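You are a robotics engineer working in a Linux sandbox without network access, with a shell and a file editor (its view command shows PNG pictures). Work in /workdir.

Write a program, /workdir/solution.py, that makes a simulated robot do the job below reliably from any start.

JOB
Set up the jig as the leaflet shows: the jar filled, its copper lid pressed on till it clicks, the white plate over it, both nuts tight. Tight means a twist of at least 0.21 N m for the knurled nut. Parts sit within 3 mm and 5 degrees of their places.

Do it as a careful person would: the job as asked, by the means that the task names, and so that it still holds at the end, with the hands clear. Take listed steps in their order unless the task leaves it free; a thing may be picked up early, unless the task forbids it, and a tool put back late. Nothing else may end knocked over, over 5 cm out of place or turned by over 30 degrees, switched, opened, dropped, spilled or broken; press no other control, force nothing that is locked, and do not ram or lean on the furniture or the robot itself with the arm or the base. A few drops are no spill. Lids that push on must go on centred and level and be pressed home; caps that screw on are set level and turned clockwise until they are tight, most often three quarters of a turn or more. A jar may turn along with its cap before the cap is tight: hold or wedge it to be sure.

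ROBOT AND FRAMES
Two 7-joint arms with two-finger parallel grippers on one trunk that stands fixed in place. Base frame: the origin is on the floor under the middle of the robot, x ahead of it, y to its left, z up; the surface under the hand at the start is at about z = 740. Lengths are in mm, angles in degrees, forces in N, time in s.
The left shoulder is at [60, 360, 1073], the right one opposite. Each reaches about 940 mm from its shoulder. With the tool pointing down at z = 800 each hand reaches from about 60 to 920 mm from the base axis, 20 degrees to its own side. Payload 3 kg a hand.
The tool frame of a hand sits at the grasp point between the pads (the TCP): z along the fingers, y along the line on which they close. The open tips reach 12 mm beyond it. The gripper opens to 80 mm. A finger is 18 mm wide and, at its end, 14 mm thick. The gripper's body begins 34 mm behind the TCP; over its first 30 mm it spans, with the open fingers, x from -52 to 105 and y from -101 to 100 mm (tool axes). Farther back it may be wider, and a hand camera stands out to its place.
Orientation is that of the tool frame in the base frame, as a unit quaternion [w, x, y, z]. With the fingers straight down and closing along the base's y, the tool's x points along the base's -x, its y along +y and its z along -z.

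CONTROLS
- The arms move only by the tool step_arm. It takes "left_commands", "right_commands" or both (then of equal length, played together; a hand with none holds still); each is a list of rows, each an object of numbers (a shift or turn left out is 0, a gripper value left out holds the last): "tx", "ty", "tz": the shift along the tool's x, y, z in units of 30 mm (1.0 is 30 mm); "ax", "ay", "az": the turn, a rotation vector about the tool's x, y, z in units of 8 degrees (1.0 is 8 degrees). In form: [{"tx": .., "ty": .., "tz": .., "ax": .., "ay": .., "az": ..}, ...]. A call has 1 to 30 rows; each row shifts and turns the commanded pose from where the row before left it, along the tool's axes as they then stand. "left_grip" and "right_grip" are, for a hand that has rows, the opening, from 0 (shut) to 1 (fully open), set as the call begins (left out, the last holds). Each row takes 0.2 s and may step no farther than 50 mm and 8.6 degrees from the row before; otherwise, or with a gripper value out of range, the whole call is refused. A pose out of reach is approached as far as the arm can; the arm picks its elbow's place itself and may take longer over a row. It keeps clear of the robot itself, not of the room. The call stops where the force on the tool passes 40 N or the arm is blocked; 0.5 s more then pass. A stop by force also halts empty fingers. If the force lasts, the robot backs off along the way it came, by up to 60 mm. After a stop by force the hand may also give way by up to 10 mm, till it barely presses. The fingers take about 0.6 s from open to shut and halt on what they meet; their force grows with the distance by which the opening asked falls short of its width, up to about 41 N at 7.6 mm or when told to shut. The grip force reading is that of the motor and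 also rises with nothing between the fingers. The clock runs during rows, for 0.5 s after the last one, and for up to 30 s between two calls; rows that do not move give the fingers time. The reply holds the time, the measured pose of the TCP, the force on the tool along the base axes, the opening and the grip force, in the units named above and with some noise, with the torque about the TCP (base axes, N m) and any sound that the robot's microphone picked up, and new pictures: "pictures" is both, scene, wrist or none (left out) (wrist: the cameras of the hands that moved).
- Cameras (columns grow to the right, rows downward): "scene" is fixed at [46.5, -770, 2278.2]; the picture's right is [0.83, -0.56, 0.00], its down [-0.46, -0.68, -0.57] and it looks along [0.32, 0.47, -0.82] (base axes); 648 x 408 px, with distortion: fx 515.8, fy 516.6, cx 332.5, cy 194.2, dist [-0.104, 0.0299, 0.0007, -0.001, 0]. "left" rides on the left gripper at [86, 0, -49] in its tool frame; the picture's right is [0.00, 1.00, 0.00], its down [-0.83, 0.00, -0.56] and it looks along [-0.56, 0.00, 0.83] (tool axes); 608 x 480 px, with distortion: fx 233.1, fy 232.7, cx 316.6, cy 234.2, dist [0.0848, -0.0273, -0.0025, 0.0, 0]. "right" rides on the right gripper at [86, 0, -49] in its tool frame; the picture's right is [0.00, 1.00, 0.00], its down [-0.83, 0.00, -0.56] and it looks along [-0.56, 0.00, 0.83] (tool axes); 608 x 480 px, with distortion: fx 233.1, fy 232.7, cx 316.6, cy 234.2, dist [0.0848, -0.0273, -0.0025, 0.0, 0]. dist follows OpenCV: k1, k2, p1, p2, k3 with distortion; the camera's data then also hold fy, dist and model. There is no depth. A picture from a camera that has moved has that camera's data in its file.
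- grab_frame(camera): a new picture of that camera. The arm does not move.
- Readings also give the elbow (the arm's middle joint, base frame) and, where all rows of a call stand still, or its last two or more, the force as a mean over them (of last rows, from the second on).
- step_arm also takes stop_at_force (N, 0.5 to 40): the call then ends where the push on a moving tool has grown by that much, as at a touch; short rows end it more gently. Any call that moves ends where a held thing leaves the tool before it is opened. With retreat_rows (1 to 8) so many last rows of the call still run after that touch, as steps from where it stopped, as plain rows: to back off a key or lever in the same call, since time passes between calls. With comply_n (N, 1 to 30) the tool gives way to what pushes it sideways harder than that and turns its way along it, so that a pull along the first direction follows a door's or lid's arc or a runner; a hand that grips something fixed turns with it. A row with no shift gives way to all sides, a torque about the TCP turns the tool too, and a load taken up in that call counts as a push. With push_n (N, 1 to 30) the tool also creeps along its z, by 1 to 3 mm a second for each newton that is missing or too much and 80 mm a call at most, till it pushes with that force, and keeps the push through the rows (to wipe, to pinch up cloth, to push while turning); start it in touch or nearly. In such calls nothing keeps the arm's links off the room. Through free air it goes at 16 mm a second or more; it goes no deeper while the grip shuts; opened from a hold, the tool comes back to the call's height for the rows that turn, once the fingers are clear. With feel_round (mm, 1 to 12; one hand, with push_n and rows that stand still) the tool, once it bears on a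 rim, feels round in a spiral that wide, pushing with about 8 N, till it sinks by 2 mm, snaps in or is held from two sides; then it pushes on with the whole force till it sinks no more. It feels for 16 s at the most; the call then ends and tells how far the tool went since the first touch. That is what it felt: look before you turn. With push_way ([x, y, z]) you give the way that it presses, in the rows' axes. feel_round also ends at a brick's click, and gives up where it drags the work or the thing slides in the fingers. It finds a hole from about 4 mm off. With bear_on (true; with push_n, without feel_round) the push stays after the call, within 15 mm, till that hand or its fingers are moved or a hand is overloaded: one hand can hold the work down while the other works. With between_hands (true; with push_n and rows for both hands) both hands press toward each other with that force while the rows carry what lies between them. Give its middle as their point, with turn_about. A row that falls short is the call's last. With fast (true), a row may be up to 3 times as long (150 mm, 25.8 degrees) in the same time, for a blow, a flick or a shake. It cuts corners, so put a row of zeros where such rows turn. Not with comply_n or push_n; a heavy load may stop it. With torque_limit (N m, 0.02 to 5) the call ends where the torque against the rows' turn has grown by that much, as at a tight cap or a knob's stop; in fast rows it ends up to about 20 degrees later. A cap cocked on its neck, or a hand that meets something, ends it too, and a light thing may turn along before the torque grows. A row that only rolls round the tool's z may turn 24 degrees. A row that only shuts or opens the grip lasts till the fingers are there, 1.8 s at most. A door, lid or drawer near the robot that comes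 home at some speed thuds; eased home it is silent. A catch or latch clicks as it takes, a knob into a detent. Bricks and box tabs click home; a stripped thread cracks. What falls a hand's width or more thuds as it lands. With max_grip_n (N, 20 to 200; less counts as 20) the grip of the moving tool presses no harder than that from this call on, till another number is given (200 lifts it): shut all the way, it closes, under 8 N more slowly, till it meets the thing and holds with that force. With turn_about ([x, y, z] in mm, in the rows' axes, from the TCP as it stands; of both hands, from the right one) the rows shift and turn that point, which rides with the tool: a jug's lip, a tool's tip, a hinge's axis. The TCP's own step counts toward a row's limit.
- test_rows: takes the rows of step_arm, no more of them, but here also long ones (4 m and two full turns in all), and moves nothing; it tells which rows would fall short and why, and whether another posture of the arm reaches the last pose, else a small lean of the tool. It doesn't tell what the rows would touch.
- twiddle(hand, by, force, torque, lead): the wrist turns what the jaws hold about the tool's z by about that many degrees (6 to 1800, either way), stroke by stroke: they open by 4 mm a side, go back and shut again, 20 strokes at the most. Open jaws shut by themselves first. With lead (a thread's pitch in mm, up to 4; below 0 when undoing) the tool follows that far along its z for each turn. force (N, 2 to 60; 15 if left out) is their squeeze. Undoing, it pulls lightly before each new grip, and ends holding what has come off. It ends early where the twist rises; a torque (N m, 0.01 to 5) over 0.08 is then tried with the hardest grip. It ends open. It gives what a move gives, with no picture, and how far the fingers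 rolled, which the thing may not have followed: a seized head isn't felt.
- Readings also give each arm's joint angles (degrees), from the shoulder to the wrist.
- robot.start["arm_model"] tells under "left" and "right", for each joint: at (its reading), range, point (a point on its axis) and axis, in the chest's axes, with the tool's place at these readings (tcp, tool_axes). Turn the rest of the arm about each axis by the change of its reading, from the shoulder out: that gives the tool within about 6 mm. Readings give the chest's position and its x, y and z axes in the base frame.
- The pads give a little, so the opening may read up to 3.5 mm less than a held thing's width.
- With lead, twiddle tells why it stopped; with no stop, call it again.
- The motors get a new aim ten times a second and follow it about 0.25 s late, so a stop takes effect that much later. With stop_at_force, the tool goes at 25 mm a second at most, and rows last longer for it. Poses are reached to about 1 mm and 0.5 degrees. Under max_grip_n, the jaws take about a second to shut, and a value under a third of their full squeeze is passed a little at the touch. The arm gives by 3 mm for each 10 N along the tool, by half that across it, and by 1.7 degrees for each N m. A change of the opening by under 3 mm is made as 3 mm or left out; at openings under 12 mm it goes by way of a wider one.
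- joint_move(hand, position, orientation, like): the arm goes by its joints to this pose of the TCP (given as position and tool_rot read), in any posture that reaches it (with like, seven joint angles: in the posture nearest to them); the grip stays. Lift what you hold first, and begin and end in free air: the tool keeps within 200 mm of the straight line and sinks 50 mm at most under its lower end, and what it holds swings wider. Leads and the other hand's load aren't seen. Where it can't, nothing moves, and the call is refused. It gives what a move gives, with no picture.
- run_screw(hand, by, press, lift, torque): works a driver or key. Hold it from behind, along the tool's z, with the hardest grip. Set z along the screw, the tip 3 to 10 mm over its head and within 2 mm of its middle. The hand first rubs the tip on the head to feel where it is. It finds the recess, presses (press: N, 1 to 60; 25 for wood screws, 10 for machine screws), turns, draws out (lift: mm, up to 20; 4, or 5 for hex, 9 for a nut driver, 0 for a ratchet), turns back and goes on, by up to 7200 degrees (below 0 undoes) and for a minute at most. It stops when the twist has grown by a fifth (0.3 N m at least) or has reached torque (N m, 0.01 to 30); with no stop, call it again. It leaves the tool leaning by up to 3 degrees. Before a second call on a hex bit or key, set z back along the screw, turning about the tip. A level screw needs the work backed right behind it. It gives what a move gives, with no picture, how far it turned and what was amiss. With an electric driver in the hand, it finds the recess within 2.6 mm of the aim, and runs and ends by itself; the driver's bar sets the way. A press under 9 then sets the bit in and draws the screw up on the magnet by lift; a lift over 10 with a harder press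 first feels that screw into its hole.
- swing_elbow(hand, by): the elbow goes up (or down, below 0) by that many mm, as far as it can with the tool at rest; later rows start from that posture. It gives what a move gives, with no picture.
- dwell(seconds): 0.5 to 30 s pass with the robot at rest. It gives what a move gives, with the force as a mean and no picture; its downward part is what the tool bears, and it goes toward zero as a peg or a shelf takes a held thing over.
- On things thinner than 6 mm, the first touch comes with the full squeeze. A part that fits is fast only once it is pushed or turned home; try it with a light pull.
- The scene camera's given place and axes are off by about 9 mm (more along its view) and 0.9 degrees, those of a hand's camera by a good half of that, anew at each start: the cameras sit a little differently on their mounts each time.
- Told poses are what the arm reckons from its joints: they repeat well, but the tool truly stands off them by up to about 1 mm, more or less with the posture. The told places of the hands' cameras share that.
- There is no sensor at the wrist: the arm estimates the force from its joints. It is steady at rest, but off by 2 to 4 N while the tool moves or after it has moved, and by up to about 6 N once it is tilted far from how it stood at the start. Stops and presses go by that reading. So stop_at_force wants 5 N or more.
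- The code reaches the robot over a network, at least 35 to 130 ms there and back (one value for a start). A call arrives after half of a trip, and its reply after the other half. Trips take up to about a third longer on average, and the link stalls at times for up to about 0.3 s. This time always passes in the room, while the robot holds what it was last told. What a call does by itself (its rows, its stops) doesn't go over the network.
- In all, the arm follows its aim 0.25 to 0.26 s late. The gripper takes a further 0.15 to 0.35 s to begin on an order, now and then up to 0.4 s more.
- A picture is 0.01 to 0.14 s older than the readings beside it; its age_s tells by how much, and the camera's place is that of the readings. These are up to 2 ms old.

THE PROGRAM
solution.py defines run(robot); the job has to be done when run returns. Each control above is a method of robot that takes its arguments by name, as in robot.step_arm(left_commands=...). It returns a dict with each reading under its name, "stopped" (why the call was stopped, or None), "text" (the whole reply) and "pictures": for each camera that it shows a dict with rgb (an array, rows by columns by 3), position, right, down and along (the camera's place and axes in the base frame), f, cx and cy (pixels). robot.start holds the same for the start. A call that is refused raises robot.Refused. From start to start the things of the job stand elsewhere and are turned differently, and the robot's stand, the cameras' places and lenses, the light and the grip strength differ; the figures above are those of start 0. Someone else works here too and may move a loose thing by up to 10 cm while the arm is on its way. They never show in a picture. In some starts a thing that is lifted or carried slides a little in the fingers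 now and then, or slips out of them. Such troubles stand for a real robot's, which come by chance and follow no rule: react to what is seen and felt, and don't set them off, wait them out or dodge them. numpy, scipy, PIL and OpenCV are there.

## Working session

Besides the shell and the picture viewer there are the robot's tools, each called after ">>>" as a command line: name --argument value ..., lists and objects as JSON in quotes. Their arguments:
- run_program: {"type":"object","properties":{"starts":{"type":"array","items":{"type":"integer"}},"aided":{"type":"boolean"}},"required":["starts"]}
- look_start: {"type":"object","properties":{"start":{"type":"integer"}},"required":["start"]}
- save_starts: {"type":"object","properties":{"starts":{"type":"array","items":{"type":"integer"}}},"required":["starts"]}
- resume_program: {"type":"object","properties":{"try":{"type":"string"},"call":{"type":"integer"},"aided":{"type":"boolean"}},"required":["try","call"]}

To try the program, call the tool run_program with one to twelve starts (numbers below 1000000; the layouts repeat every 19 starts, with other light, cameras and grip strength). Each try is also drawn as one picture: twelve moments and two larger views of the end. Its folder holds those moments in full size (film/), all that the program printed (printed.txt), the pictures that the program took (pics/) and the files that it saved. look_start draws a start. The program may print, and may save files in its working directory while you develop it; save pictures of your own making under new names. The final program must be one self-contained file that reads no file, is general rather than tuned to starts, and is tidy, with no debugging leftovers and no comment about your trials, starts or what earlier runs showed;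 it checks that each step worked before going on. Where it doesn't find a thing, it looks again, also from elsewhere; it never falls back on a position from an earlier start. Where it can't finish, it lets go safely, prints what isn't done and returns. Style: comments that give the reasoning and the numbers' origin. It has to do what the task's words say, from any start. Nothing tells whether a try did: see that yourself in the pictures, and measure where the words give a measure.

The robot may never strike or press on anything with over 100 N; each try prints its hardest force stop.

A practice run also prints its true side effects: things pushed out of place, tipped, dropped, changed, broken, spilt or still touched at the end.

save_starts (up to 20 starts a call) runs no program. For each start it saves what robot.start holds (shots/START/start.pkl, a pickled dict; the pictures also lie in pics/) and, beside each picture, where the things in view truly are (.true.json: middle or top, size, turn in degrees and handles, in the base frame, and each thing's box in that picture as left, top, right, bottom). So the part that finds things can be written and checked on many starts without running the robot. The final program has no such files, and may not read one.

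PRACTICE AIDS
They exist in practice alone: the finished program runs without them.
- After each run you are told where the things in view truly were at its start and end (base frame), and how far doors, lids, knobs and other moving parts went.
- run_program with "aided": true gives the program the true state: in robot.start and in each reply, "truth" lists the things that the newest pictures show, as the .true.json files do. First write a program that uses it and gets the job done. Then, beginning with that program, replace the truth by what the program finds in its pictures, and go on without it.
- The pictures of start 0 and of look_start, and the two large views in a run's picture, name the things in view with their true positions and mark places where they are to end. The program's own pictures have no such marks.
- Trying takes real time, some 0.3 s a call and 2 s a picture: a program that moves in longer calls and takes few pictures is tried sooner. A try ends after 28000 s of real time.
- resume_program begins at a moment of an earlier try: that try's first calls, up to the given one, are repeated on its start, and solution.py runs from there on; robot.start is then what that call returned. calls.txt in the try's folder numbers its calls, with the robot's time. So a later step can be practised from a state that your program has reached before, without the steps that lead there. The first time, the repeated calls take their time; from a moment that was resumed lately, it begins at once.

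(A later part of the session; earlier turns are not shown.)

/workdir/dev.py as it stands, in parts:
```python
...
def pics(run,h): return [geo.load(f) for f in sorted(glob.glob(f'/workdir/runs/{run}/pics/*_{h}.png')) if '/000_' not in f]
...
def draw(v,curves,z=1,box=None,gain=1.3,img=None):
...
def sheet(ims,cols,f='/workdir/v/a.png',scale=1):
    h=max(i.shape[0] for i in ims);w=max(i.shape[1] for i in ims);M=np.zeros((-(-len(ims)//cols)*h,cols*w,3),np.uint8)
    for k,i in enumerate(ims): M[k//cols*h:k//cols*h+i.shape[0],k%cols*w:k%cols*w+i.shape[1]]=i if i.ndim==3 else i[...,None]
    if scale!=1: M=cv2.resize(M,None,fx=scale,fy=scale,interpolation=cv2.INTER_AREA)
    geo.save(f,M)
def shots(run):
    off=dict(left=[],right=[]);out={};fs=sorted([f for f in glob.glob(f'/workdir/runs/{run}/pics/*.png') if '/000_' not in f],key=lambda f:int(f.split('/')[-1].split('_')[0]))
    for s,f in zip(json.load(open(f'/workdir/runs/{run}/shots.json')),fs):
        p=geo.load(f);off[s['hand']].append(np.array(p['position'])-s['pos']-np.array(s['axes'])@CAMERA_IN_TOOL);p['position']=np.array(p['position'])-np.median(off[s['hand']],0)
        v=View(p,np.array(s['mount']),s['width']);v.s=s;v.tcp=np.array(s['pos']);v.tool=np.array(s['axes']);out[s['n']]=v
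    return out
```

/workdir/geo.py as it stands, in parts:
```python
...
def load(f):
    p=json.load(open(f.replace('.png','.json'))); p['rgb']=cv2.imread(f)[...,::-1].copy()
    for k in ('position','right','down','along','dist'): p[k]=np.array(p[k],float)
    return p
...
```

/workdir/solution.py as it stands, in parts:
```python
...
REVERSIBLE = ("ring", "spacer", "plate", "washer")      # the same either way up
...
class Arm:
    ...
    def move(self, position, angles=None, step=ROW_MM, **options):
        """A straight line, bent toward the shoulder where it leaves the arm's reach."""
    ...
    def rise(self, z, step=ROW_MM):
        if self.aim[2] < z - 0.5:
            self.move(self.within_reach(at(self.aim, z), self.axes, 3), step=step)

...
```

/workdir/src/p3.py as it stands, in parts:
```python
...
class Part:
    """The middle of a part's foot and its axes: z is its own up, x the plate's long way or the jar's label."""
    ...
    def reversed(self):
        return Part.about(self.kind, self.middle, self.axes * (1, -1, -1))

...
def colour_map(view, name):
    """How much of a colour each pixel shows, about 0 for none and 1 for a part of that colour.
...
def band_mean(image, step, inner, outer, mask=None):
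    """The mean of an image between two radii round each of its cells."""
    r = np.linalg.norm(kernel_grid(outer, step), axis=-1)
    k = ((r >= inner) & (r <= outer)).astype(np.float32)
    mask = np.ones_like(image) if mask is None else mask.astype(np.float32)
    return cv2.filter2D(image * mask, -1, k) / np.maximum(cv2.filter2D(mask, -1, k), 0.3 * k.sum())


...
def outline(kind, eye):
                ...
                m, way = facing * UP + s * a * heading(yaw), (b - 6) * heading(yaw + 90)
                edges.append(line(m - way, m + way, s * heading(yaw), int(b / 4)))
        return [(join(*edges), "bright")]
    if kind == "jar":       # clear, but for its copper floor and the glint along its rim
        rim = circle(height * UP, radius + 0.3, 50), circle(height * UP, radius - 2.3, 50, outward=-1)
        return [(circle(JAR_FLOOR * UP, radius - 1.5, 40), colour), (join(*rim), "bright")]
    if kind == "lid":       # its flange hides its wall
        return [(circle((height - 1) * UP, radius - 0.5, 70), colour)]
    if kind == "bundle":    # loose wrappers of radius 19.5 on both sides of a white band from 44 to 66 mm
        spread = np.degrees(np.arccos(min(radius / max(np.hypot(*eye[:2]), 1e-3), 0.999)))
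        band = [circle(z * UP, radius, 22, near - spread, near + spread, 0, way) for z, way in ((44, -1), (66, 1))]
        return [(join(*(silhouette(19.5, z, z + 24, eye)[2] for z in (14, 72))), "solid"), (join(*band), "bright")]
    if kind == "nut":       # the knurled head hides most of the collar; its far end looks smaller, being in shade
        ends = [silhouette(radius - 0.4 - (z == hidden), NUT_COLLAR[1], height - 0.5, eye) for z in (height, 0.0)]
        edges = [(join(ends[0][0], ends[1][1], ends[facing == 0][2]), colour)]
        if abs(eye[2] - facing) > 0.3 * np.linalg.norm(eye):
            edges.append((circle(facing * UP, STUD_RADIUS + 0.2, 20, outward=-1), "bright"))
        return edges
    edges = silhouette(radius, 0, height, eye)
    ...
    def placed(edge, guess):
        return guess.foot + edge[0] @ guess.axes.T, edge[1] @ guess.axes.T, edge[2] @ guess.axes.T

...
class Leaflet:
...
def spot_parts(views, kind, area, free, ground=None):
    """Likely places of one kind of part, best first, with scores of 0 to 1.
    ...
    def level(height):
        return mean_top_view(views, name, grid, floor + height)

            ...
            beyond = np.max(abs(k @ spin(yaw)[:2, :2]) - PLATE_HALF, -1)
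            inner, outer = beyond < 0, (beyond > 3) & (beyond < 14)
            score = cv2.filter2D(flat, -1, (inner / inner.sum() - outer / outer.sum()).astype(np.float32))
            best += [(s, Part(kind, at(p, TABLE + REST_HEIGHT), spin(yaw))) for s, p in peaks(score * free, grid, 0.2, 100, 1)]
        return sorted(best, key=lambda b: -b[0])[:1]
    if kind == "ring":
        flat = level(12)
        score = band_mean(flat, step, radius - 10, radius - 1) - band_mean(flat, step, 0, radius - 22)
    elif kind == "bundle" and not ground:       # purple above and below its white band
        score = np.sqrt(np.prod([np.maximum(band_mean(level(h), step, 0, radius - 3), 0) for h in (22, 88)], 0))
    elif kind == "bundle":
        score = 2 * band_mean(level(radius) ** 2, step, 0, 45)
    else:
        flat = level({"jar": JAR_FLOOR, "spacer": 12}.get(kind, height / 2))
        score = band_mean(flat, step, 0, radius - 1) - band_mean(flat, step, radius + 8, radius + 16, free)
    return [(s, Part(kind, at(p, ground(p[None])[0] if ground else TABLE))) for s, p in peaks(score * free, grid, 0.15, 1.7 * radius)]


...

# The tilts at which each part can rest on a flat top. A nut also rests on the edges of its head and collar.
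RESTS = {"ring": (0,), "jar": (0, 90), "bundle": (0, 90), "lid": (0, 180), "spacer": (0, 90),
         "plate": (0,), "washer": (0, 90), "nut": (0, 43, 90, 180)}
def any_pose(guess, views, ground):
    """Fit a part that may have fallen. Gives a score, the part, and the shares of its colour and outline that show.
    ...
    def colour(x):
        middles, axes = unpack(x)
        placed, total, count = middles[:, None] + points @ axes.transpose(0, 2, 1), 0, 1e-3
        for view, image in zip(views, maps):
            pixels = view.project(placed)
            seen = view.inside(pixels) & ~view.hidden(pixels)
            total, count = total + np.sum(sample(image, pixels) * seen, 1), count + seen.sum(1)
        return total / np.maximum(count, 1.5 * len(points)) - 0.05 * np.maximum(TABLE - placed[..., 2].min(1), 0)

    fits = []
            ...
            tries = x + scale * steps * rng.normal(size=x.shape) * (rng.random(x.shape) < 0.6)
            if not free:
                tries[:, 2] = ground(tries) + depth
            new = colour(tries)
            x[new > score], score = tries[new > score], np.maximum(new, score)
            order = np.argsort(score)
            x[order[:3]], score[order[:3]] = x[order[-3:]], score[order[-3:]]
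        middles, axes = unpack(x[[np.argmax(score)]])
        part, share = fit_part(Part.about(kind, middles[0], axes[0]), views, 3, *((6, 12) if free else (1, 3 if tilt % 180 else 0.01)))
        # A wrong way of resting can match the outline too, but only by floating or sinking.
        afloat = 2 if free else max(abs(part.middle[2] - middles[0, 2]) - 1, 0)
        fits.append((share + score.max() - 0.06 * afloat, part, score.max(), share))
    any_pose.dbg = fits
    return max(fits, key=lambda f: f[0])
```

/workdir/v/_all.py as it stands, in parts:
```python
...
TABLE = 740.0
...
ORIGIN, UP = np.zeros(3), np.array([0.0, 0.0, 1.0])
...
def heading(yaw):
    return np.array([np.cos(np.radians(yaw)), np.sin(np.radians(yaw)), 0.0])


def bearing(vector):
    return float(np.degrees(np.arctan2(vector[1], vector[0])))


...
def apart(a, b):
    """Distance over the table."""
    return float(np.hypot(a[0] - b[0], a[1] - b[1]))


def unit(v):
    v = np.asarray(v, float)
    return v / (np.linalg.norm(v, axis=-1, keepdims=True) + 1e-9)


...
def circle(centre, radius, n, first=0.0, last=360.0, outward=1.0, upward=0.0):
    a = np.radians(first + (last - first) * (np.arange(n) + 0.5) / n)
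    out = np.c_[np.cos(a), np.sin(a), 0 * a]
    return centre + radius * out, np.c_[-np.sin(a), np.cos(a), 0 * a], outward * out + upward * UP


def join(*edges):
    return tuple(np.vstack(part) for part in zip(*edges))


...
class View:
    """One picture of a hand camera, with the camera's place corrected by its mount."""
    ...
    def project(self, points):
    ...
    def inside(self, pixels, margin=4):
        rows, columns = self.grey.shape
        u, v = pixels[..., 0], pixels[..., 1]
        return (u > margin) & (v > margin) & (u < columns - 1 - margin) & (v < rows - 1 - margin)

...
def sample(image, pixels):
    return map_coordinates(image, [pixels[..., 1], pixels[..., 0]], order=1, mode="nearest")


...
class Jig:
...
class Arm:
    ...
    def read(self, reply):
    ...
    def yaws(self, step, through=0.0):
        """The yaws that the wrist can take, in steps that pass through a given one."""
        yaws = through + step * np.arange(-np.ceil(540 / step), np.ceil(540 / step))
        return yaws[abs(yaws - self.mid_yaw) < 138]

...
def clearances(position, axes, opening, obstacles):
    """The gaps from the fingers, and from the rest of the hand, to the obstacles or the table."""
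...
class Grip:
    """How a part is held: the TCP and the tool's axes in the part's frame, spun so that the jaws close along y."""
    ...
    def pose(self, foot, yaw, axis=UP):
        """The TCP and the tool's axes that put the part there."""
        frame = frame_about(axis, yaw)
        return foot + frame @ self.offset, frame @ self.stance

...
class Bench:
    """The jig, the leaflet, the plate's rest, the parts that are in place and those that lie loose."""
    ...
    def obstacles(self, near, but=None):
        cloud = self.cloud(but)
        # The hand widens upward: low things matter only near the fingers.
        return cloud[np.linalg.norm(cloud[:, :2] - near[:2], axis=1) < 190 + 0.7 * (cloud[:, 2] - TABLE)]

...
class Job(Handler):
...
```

```bash
cd /workdir && cat > t21.py <<'E'
from dev import *
import t19,fell,os
def cases():
    if os.path.exists('v/bund.pkl'): return pickle.load(open('v/bund.pkl','rb'))
    out=[]
    for c in fell.cases():
        if c['kind']=='bundle': out.append((c['pics'][:4],c['c'],c['tilt'],[t for t in c['truth'] if apart(t[1],c['c'])<5][0][2]))
    for run,ns in (('023_start2',(129,223,251)),('023_start4',(172,210,226,250,296,322,377,437))):
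        S=shots(run)
        import re
        for n in ns:
            V=[S[k] for k in sorted(S) if k<=n][-4:]; mid=np.mean([v.tcp for v in V],0)
            t=min([t for v in V for t in v.s['truth'] if 'bundle' in t[0]],key=lambda t:apart(t[1],mid))
            out.append(([(v.picture,v.mount,v.opening) for v in V],np.array(t[1],float),t[3],t[2]))
    pickle.dump(out,open('v/bund.pkl','wb')); return out
if __name__=='__main__':
    ims=[]
    for i,(P,c,t,y) in enumerate(cases()):
        print(i,c,t,y)
        if i in (0,1,2,5,6,9,12):
          for p in P:
            v=View(*p);u=v.project(c);r=int(75*233/np.linalg.norm(v.place-c))
            ims.append(cv2.resize(draw(v,[],3,(u[0]-r,u[1]-r,u[0]+r,u[1]+r),1.1),(240,240),interpolation=cv2.INTER_AREA))
    sheet(ims,4)
E
python t21.py
```

```text
0 [571. 292. 771.] 100.0 91.0
1 [594. 379. 795.] 0.0 -130.0
2 [784. 359. 762.] 90.0 -38.0
3 [794. 394. 762.] 90.0 -86.0
4 [594. 404. 761.] 90.0 -116.0
5 [827. 269. 762.] 90 -118.0
6 [705. 417. 761.] 90 121.0
7 [708. 414. 795.] 0 165.0
8 [631. 460. 795.] 0 -101.0
9 [703. 474. 762.] 90 -79.0
10 [703. 474. 762.] 90 -79.0
11 [703. 474. 762.] 90 -79.0
12 [859. 340. 795.] 180 51.0
13 [859. 340. 795.] 180 51.0
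14 [790. 572. 795.] 0 -106.0
15 [749.  80. 815.] 0 -62.0
```

View /workdir/v/a.png

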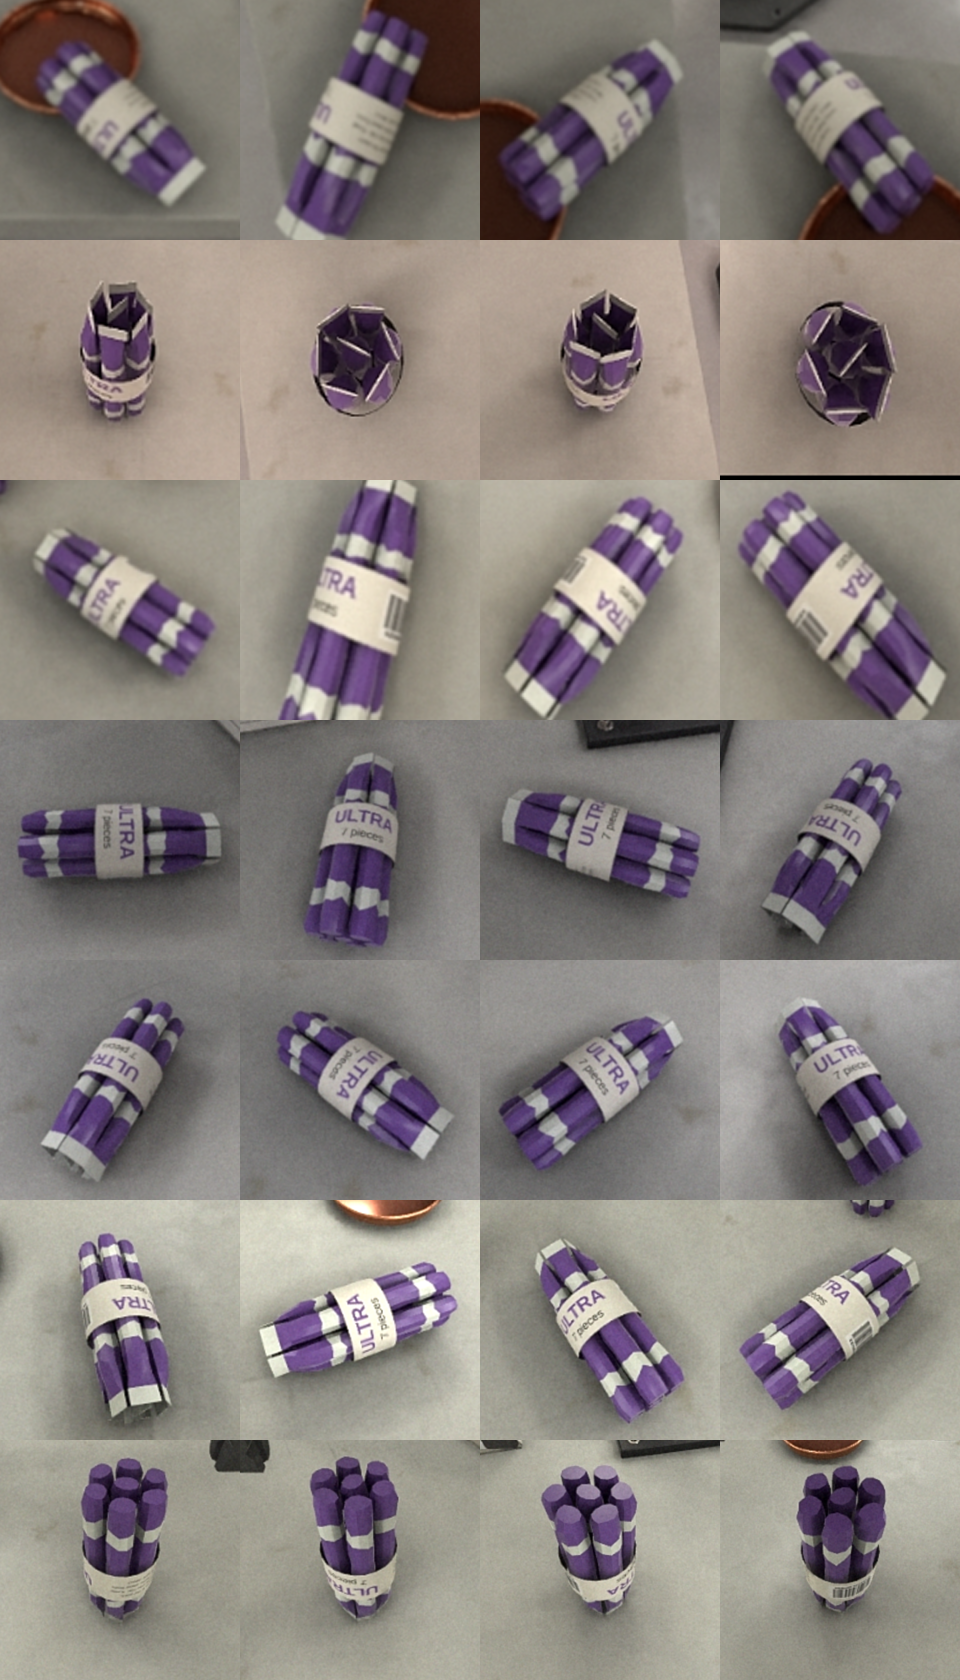

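```bash
cd /workdir && python - <<'E'
p='src/p3.py'; s=open(p).read()
s=s.replace('''# The tilts at which each part can rest''','''def stripes(middles, axes, views):
    """How well bundles at these poses show their stripes: purple up to 15 mm, from 24 to 44 and from 78 to 102."""
    z, total = np.arange(1.5, 110, 3), 0
    purple = np.searchsorted((15, 24, 44, 78, 102), z) % 2 == 0
    weights = np.where(purple, 1 / purple.sum(), -1 / (~purple).sum())
    for view in views:
        side = unit(np.cross(axes, view.place - middles))
        for angle in (-0.6, 0, 0.6):        # three lines along the side that faces the camera
            out = 18 * (np.cos(angle) * np.cross(side, axes) + np.sin(angle) * side)
            pixels = view.project((middles + out)[:, None] + (z[:, None] - 55) * axes[:, None])
            total = total + np.clip(sample(colour_map(view, "purple"), pixels), 0, 1) * view.inside(pixels) @ weights
    return total / (3 * len(views))


# The tilts at which each part can rest''')
s=s.replace('''"bundle": (0, 90), "lid"''','''"bundle": (0, 90, 180), "lid"''')
s=s.replace('''        return total / np.maximum(count, 1.5 * len(points)) - 0.05 * np.maximum(TABLE - placed[..., 2].min(1), 0)
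''','''        shown = total / np.maximum(count, 1.5 * len(points))
        if kind == "bundle":
            shown = 0.6 * (shown + stripes(middles, axes[:, :, 2], views))
        return shown - 0.05 * np.maximum(TABLE - placed[..., 2].min(1), 0)
''')
s=s.replace('''    elif kind == "bundle" and not ground:       # purple above and below its white band
        score = np.sqrt(np.prod([np.maximum(band_mean(level(h), step, 0, radius - 3), 0) for h in (22, 88)], 0))
    elif kind == "bundle":
        score = 2 * band_mean(level(radius) ** 2, step, 0, 45)
''','''    elif kind == "bundle":      # standing, it is purple above and below its white band
        score = np.sqrt(np.prod([np.maximum(band_mean(level(h), step, 0, radius - 3), 0) for h in (22, 88)], 0))
        if ground:
            score = np.maximum(score, 2 * band_mean(level(radius) ** 2, step, 0, 45))
''')
open(p,'w').write(s)
E
cat > t22.py <<'E'
from dev import *
import t21
def ground(p):
    p=np.asarray(p); return np.where((abs(p[...,0]-740)<78)&(abs(p[...,1]-50)<125),np.where(np.hypot(p[...,0]-740,p[...,1]-50)<54,760,752.),740.)
rng=np.random.default_rng(1)
for i,(P,c,tt,y) in enumerate(t21.cases()):
    V=[View(*p) for p in P]; t0=time.time()
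    sp=spot_parts(V,'bundle',[(a-150,a+150) for a in c[:2]],lambda g:np.ones(g.shape[:2],bool),ground)
    sc,g=min(sp,key=lambda s:apart(s[1].foot,c))
    _,p,col,sh=any_pose(g,V,ground)
    print(i,tt,f'spot {sc:.2f} {apart(g.foot,c):.0f}',p.middle-c,round(p.tilt),round(bearing(p.axis)),'|',' '.join(f"{f[1].tilt:.0f}:{f[2]:.2f},{f[3]:.2f}" for f in any_pose.dbg),stripes(np.array([p.middle]*2),np.array([p.axis,-p.axis]),V),round(time.time()-t0,1))
E
python t22.py
cat > t23.py <<'E'
from dev import *
class R: start={f'{h}_{k}':v for h in('left','right') for k,v in {'tool_rot':[0,0,1,0],'position':[600,0,1100],'ft_force':[0,0,0],'wrist_torque':[0,0,0],'gripper_width':80,'joint angles':[0]*7}.items()}
class L: points=np.zeros((0,3))
def job():
    J=Job(R()); jig=Jig(740,50,0); J.left.jig=J.right.jig=jig; J.bench=Bench(jig,L); return J
if __name__=='__main__':
  J=job(); B=J.bench; B.placed+=[Part('jar',(740,50,756))]; arm=J.left
  obs=B.obstacles(B.jig.centre)
  for r in (24,27,30):
    row=[]
    for way in range(-90,91,10):
        best=(99,0)
        for lean in (0,10,-10,18,-18,25,-25,-32):
          for x in (-4,4):
            g=Grip(arm,'bundle',0,lean,(x-7*np.sin(np.radians(lean)),0,111))
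            for yaw in np.concatenate([arm.yaws(180,way+d) for d in (0,6,-6,12,-12,20,-20)]):
                for fall in range(0,min(best[0],44),2):
                    f,b=clearances(*g.pose(np.array([740,50,760+fall])+r*heading(way),yaw),44,obs)
                    if f>=0 and b>=4: best=(fall,lean); break
        row.append(f"{way}:{best[0]}({best[1]})")
    print(r,*row)
E
python t23.py
```

```text
0 100.0 spot 0.26 20 [ 0.84  1.49 -0.35] 99 -135 | 0:0.32,0.15 90:0.77,0.35 180:0.34,0.08 99:0.91,0.44 [ 0.77 -0.1 ] 1.2
1 0.0 spot 0.67 0 [-1.93  1.98  0.26] 180 43 | 0:0.43,0.39 90:0.39,0.15 180:0.49,0.39 176:0.54,0.35 [0.12 0.  ] 1.2
2 90.0 spot 0.56 26 [-1.9  -2.71  0.09] 90 51 | 0:0.35,0.12 90:0.89,0.50 180:0.38,0.17 89:0.93,0.51 [ 0.71 -0.  ] 1.2
3 90.0 spot 0.34 18 [-1.85 -1.3   0.16] 90 4 | 0:0.39,0.14 90:0.81,0.45 180:0.45,0.53 164:0.53,0.36 [ 0.71 -0.09] 1.2
4 90.0 spot 0.52 11 [ 1.43 -1.01  0.46] 89 153 | 0:0.37,0.64 89:0.85,0.44 180:0.49,0.64 94:0.87,0.43 [0.7  0.02] 1.2
5 90 spot 0.43 7 [-1.84  0.45 -0.25] 90 -28 | 0:0.22,0.08 90:0.82,0.50 180:0.25,0.12 90:0.84,0.51 [ 0.67 -0.06] 1.2
6 90 spot 0.40 6 [2.02 0.78 0.48] 90 -149 | 0:0.26,0.08 90:0.80,0.47 180:0.22,0.19 90:0.81,0.47 [ 0.67 -0.01] 1.3
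7 0 spot 0.56 0 [-0.05 -0.83 -0.13] 180 -142 | 0:0.36,0.64 90:0.24,0.07 180:0.47,0.64 179:0.50,0.66 [0.19 0.01] 1.2
8 0 spot 0.57 2 [-0.18  0.33  1.41] 180 171 | 0:0.46,0.51 90:0.30,0.08 180:0.48,0.60 179:0.57,0.55 [0.19 0.17] 1.3
9 90 spot 0.40 6 [-2.45 -0.17  0.59] 91 11 | 0:0.25,0.13 91:0.78,0.50 180:0.20,0.11 90:0.83,0.51 [ 0.65 -0.  ] 1.2
10 90 spot 0.41 4 [-2.53  0.39  0.54] 90 12 | 0:0.25,0.08 90:0.82,0.53 180:0.23,0.13 90:0.85,0.53 [ 0.7  -0.08] 1.2
11 90 spot 0.41 4 [-2.46  0.21  0.54] 90 12 | 0:0.28,0.11 90:0.82,0.49 180:0.24,0.12 90:0.86,0.50 [ 0.71 -0.07] 1.2
12 180 spot 0.52 3 [-0.31 -0.33  1.23] 180 74 | 0:0.34,0.19 89:0.29,0.09 180:0.76,0.53 178:0.77,0.50 [ 0.58 -0.28] 1.2
13 180 spot 0.60 4 [-0.55 -0.46  0.29] 180 -68 | 0:0.40,0.18 90:0.33,0.08 180:0.77,0.53 179:0.78,0.53 [ 0.51 -0.22] 1.3
14 0 spot 0.49 2 [ 0.32 -0.35  0.36] 180 -142 | 0:0.41,0.62 90:0.26,0.07 180:0.49,0.62 176:0.52,0.52 [0.28 0.15] 1.3
15 0 spot 0.44 0 [0.03 0.67 0.56] 180 72 | 0:0.36,0.60 92:0.25,0.14 180:0.47,0.60 180:0.48,0.60 [0.25 0.1 ] 1.2
24 -90:16(-10) -80:8(18) -70:8(10) -60:8(10) -50:8(10) -40:8(10) -30:8(10) -20:8(18) -10:16(18) 0:22(18) 10:16(18) 20:8(18) 30:8(10) 40:8(10) 50:8(10) 60:8(10) 70:8(10) 80:8(18) 90:10(-10)
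27 -90:14(0) -80:10(18) -70:8(18) -60:8(18) -50:8(18) -40:8(18) -30:8(18) -20:16(18) -10:26(25) 0:20(18) 10:26(25) 20:16(18) 30:8(18) 40:8(18) 50:8(18) 60:8(18) 70:6(-18) 80:6(-18) 90:6(-18)
30 -90:18(0) -80:14(18) -70:10(18) -60:10(18) -50:10(18) -40:10(18) -30:10(18) -20:18(25) -10:28(25) 0:24(10) 10:28(25) 20:18(25) 30:10(18) 40:8(-18) 50:8(-18) 60:10(18) 70:10(18) 80:8(-18) 90:8(-18)
```

```bash
cd /workdir && python - <<'E'
p='src/p3.py'; s=open(p).read()
s=s.replace('"bundle": (0, 90, 180), "lid"','"bundle": (0, 90), "lid"')
s=s.replace('''            shown = 0.6 * (shown + stripes(middles, axes[:, :, 2], views))
''','''            shown += 0.5 * stripes(middles, axes[:, :, 2], views) * (abs(axes[:, 2, 2]) < 0.7)
''').replace('''        if kind == "bundle":
            shown +=''','''        if kind == "bundle":    # they tell which end is which, unless it stands
            shown +=''')
s=s.replace("purple up to 15 mm, from 24 to 44 and from 78 to 102","purple up to 13 mm, from 22 to 42 and from 76 to 100").replace("(15, 24, 44, 78, 102)","(13, 22, 42, 76, 100)")
s=s.replace("white band from 44 to 66 mm","white band from 42 to 64 mm").replace("((44, -1), (66, 1))","((42, -1), (64, 1))")
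s=s.replace('''        fits.append((share + score.max() - 0.06 * afloat''','''        if part.tilt > (135 if kind == "bundle" else 100) and kind in REVERSIBLE + ("bundle",):
            part = part.reversed()
        fits.append((share + score.max() - 0.06 * afloat''')
open(p,'w').write(s)
E
python t22.py; python t19.py bundle
cat src/p*.py > solution.py; cat >> solution.py <<'E'
def run(robot):
    J=Job(robot); a=J.left; J.working=a
    a.rise(1000)
    for x,z,p in ((625,960,0),(625,910,0),(625,910,20),(640,880,20)):
        a.move(np.array([x,50,max(z,a.aim[2])]),np.array([0,p,0.]),opening=80); a.move(np.array([x,50,z])); robot.grab_frame(camera="left")
E
grep -n "^18[6-9]\|^15[6-8]" runs/023_start0/calls.txt | cut -c1-150
```

```text
0 100.0 spot 0.26 20 [-0.55  0.13 -0.58] 99 -135 | 0:0.57,0.08 90:0.89,0.36 99:1.08,0.47 [ 0.73 -0.03] 1.0
1 0.0 spot 0.67 0 [ 0.15 -0.11  0.31] 0 0 | 0:0.69,0.48 91:0.55,0.16 3:0.73,0.45 [0.01 0.1 ] 1.0
2 90.0 spot 0.56 26 [-0.72 -1.11  0.06] 90 51 | 0:0.57,0.20 90:1.05,0.51 89:1.13,0.53 [0.71 0.07] 1.0
3 90.0 spot 0.34 18 [ 0.28 -0.93  0.21] 90 4 | 0:0.56,0.53 90:0.91,0.47 77:0.81,0.40 [ 0.71 -0.03] 1.0
4 90.0 spot 0.52 11 [-0.38 -0.04  0.46] 89 154 | 0:0.60,0.67 89:0.96,0.43 56:0.75,0.16 [0.68 0.05] 1.1
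5 90 spot 0.43 7 [-0.08 -0.51 -0.29] 90 -28 | 0:0.44,0.08 90:0.97,0.50 90:0.99,0.51 [0.66 0.01] 1.0
6 90 spot 0.40 6 [ 0.22 -0.21  0.45] 90 -149 | 0:0.43,0.09 90:0.93,0.48 83:0.71,0.32 [0.64 0.  ] 1.0
7 0 spot 0.56 0 [-0.05 -0.91  0.72] 0 39 | 0:0.58,0.66 90:0.32,0.12 11:0.60,0.47 [0.01 0.15] 1.0
8 0 spot 0.57 2 [-1.06 -1.87 -5.53] 1 83 | 0:0.56,0.17 90:0.41,0.07 1:0.62,0.28 [0.03 0.22] 1.1
9 90 spot 0.40 6 [-0.39  0.39  0.65] 90 12 | 0:0.44,0.14 90:0.93,0.51 90:0.99,0.52 [0.65 0.01] 1.1
10 90 spot 0.41 4 [-0.68  0.66  0.43] 91 12 | 0:0.44,0.11 91:0.94,0.51 89:1.02,0.53 [ 0.66 -0.  ] 1.0
11 90 spot 0.41 4 [-0.6   0.29  0.43] 90 12 | 0:0.46,0.09 90:0.96,0.43 89:1.02,0.50 [0.69 0.01] 1.0
12 180 spot 0.52 3 [ 0.46 -0.08  4.89] 2 -158 | 0:0.66,0.37 90:0.42,0.09 2:0.67,0.52 [-0.26  0.29] 1.1
13 180 spot 0.60 4 [-0.31 -0.47  0.83] 0 -47 | 0:0.70,0.46 89:0.47,0.10 3:0.72,0.54 [-0.17  0.41] 1.1
14 0 spot 0.49 2 [ 0.1  -0.37  0.74] 0 77 | 0:0.53,0.47 89:0.36,0.07 4:0.57,0.27 [0.15 0.23] 1.1
15 0 spot 0.44 0 [0.06 0.73 2.8 ] 1 -113 | 0:0.49,0.42 90:0.34,0.10 1:0.52,0.59 [0.14 0.2 ] 1.1
bundle  25 [ 0.44 -0.12  0.02  0.57  0.59  0.67  0.52] sd [0.51 0.31 0.03] min [0.45 0.4  0.44 0.34]
156:156 220.6 s step_arm
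157:157 220.7 s grab_frame
158:158 222.3 s step_arm
186:186 267.0 s grab_frame
187:187 268.0 s step_arm
188:188 268.1 s grab_frame
189:189 272.2 s step_arm
```

>>> resume_program --try "023_start0" --call 188 --aided true

```text
start 0: the program ran to its end; ended at 279 s after 13 calls; force stops 0; side effects: none; picture: runs/024_start0/film.png
truly, at the start (base frame, mm): nest ring middle [847.0, -197.0, 749.0], turned -87.0 degrees; sample jar middle [804.0, 288.0, 811.0], turned -93.0 degrees; white hold-down plate middle [623.0, -185.0, 759.0], turned -87.0 degrees; sample bundle middle [593.0, 373.0, 795.0], turned -76.0 degrees; sample bundle middle [672.0, 378.0, 795.0], turned -93.0 degrees; sample bundle middle [798.0, 405.0, 795.0], turned -75.0 degrees; black spacer middle [795.0, -95.0, 752.0], turned -103.0 degrees; thick washer middle [739.0, -190.0, 744.0], turned -121.0 degrees; black spacer middle [755.0, -94.0, 752.0], turned -112.0 degrees; thick washer middle [719.0, -311.0, 744.0], turned -70.0 degrees; copper sample lid middle [598.0, 219.0, 747.0], turned -93.0 degrees; knurled nut middle [771.0, -340.0, 748.0], turned -84.0 degrees; knurled nut middle [823.0, -324.0, 748.0], turned -81.0 degrees; plate rest middle [623.0, -185.0, 747.0], turned -87.0 degrees
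truly, at the end (base frame, mm): nest ring middle [741.0, 50.0, 761.0], turned -87.0 degrees; sample jar middle [742.0, 51.0, 827.0], turned -93.0 degrees; white hold-down plate middle [623.0, -185.0, 759.0], turned -87.0 degrees; sample bundle middle [720.0, 69.0, 815.0], turned -86.0 degrees; sample bundle middle [765.0, 69.0, 815.0], turned -117.0 degrees; sample bundle middle [742.0, 28.0, 815.0], turned 69.0 degrees; black spacer middle [795.0, -95.0, 752.0], turned -103.0 degrees; thick washer middle [739.0, -190.0, 744.0], turned -121.0 degrees; black spacer middle [755.0, -94.0, 752.0], turned -112.0 degrees; thick washer middle [719.0, -311.0, 744.0], turned -70.0 degrees; copper sample lid middle [742.0, 51.0, 894.0], turned -96.0 degrees; knurled nut middle [771.0, -340.0, 748.0], turned -84.0 degrees; knurled nut middle [823.0, -324.0, 748.0], turned -81.0 degrees; plate rest middle [623.0, -185.0, 747.0], turned -87.0 degrees; leaflet middle [1048.0, 33.0, 873.0], turned -93.0 degrees
```

```bash
cd /workdir && sed -i 's/fit_part(Part.about(kind, middles\[0\], axes\[0\]), views, 3, /fit_part(Part.about(kind, middles[0], axes[0]), views, np.clip(size \/ 8, 3, 7), /' src/p3.py && python t22.py | cut -c1-120; cat > t24.py <<'E'
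from dev import *
mount=[s['mount'] for s in json.load(open('runs/023_start0/shots.json')) if s['hand']=='left'][-1]
V=[View(p,np.array(mount)) for p in pics('024_start0','left')][-4:]
ims=[]
for v in V:
    u=v.project(np.array([700,50,830.]))
    ims.append(draw(v,[circle(np.array([742,51,842.]),54.5,36)[0]],3,(u[0]-100,u[1]-100,u[0]+100,u[1]+100),1.1))
sheet(ims,2)
E
python t24.py
```

```text
0 100.0 spot 0.26 20 [-1.33 -0.63 -0.03] 97 -136 | 0:0.57,0.10 90:0.89,0.38 97:1.08,0.44 [ 0.77 -0.03] 1.1
1 0.0 spot 0.67 0 [1.5  2.53 0.03] 0 -77 | 0:0.69,0.32 91:0.55,0.15 6:0.73,0.38 [0.02 0.06] 1.0
2 90.0 spot 0.56 26 [-0.28 -1.08  0.06] 90 51 | 0:0.57,0.21 90:1.05,0.54 90:1.13,0.49 [0.72 0.07] 1.0
3 90.0 spot 0.34 18 [ 0.5 -0.8  0.3] 90 4 | 0:0.56,0.54 90:0.91,0.49 77:0.81,0.41 [ 0.72 -0.02] 1.0
4 90.0 spot 0.52 11 [-2.92  1.31  0.8 ] 91 154 | 0:0.60,0.67 91:0.96,0.41 60:0.75,0.22 [0.73 0.06] 1.0
5 90 spot 0.43 7 [ 2.59 -2.03 -0.25] 92 -28 | 0:0.44,0.11 91:0.97,0.27 92:0.99,0.44 [0.66 0.06] 1.0
6 90 spot 0.40 6 [-0.56 -0.6   1.  ] 90 -150 | 0:0.43,0.11 90:0.93,0.25 84:0.71,0.33 [0.7  0.02] 1.1
7 0 spot 0.56 0 [-0.06 -0.92  0.71] 0 36 | 0:0.58,0.66 90:0.32,0.12 9:0.60,0.50 [0.01 0.15] 1.0
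8 0 spot 0.57 2 [-0.34  0.09  1.7 ] 1 -56 | 0:0.56,0.47 90:0.41,0.11 1:0.62,0.55 [0.2  0.17] 1.0
9 90 spot 0.40 6 [2.38 1.08 0.5 ] 91 11 | 0:0.44,0.11 91:0.93,0.32 92:0.99,0.36 [0.66 0.05] 1.0
10 90 spot 0.41 4 [0.21 1.04 0.79] 89 12 | 0:0.44,0.12 90:0.94,0.35 89:1.02,0.43 [ 0.71 -0.02] 1.0
11 90 spot 0.41 4 [0.24 0.78 1.26] 88 11 | 0:0.46,0.16 90:0.96,0.33 88:1.02,0.47 [ 0.73 -0.  ] 1.0
12 180 spot 0.52 3 [-0.33 -0.34  0.62] 0 -137 | 0:0.66,0.38 89:0.42,0.08 1:0.67,0.48 [-0.16  0.55] 1.0
13 180 spot 0.60 4 [-0.58 -0.42  3.59] 1 24 | 0:0.70,0.46 89:0.47,0.10 1:0.72,0.57 [-0.21  0.32] 1.0
14 0 spot 0.49 2 [ 0.24 -0.38  2.32] 1 38 | 0:0.53,0.49 91:0.36,0.12 1:0.57,0.61 [0.15 0.2 ] 1.0
15 0 spot 0.44 0 [0.16 0.64 1.26] 0 -26 | 0:0.49,0.53 90:0.34,0.10 1:0.52,0.58 [0.13 0.23] 1.0
```

View /workdir/v/a.png

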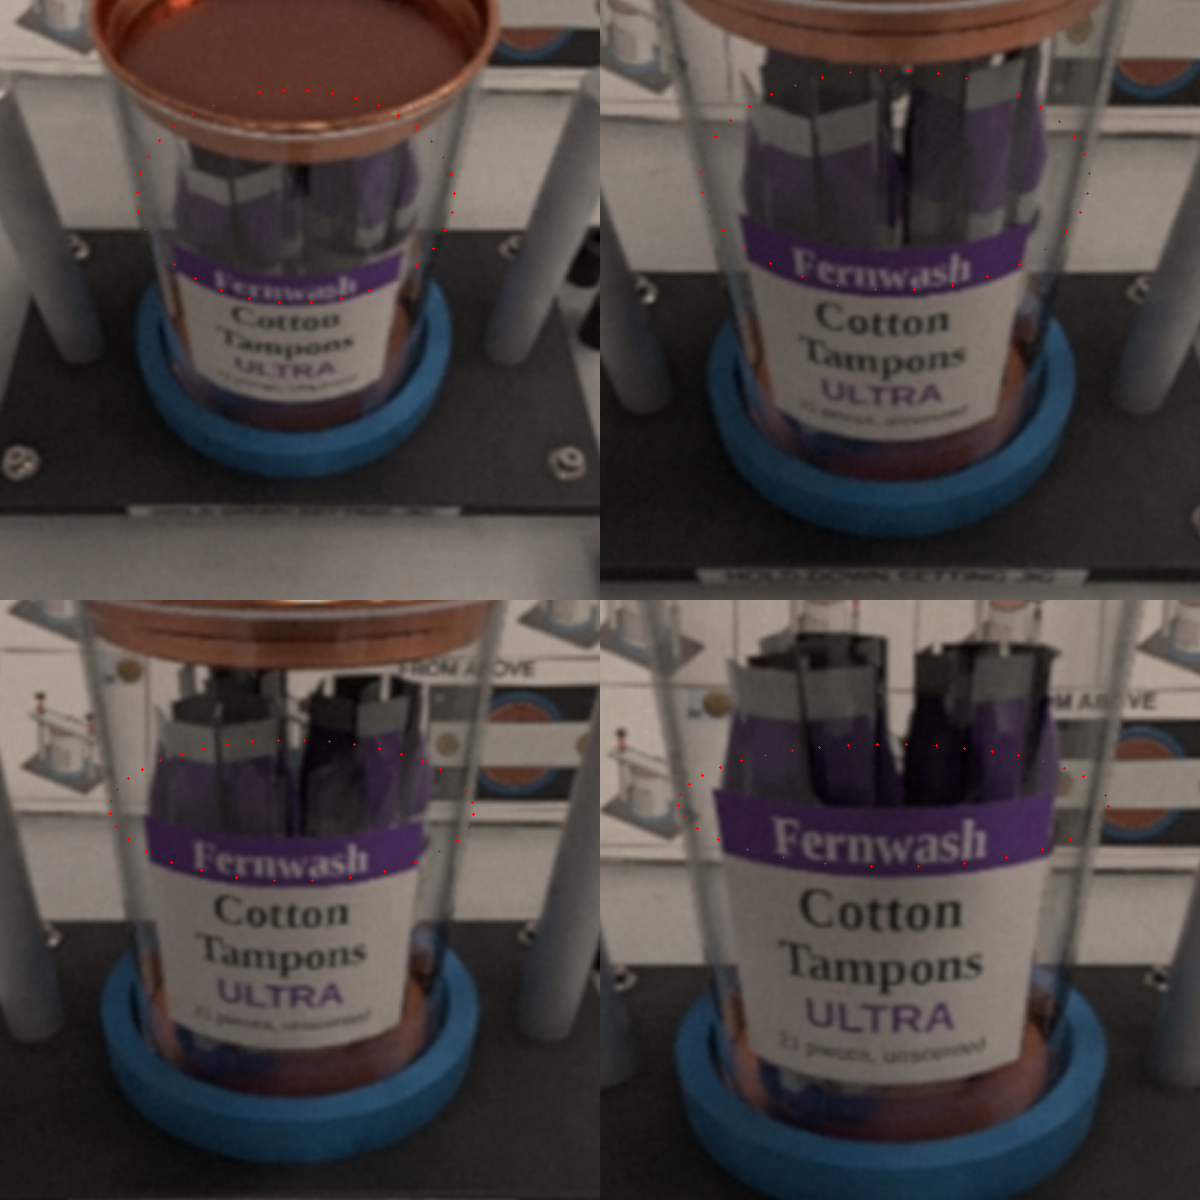

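```bash
cd /workdir && cat > t24.py <<'E'
from dev import *
mount=[s['mount'] for s in json.load(open('runs/023_start0/shots.json')) if s['hand']=='left'][-1]
V=[View(p,np.array(mount)) for p in pics('024_start0','left')][-4:]
ims=[]
A=np.arange(100,260,.5); Z=np.arange(120,0,-.5)
for v in V:
    P=np.array([741.5,51,756])+54.5*np.array([heading(a) for a in A])[None]+Z[:,None,None]*UP
    u=v.project(P).astype(np.float32); ims.append(cv2.resize(cv2.remap(v.picture['rgb'],u[...,0],u[...,1],1),None,fx=1.5,fy=1.5))
    b=sample(colour_map(v,'bright'),u); p=sample(colour_map(v,'purple'),u)
    pr=b[(Z>40)&(Z<78)].mean(0); s=gaussian_filter1d(pr,2,order=1)
    print(A[np.argmax(s*(A<160))],A[np.argmin(s*(A>200))],s.max(),s.min(),Z[p[:,(A>145)&(A<210)].mean(1)>.5][[0,-1]])
sheet(ims,2)
E
python t24.py
```

```text
135.5 217.0 0.026439326 -0.048740037 [99.  85.5]
135.0 216.5 0.028908307 -0.049183764 [116.5  84.5]
135.5 216.5 0.021820312 -0.047007646 [115.5  13. ]
135.5 217.0 0.021606687 -0.039488096 [111.5  13. ]
```

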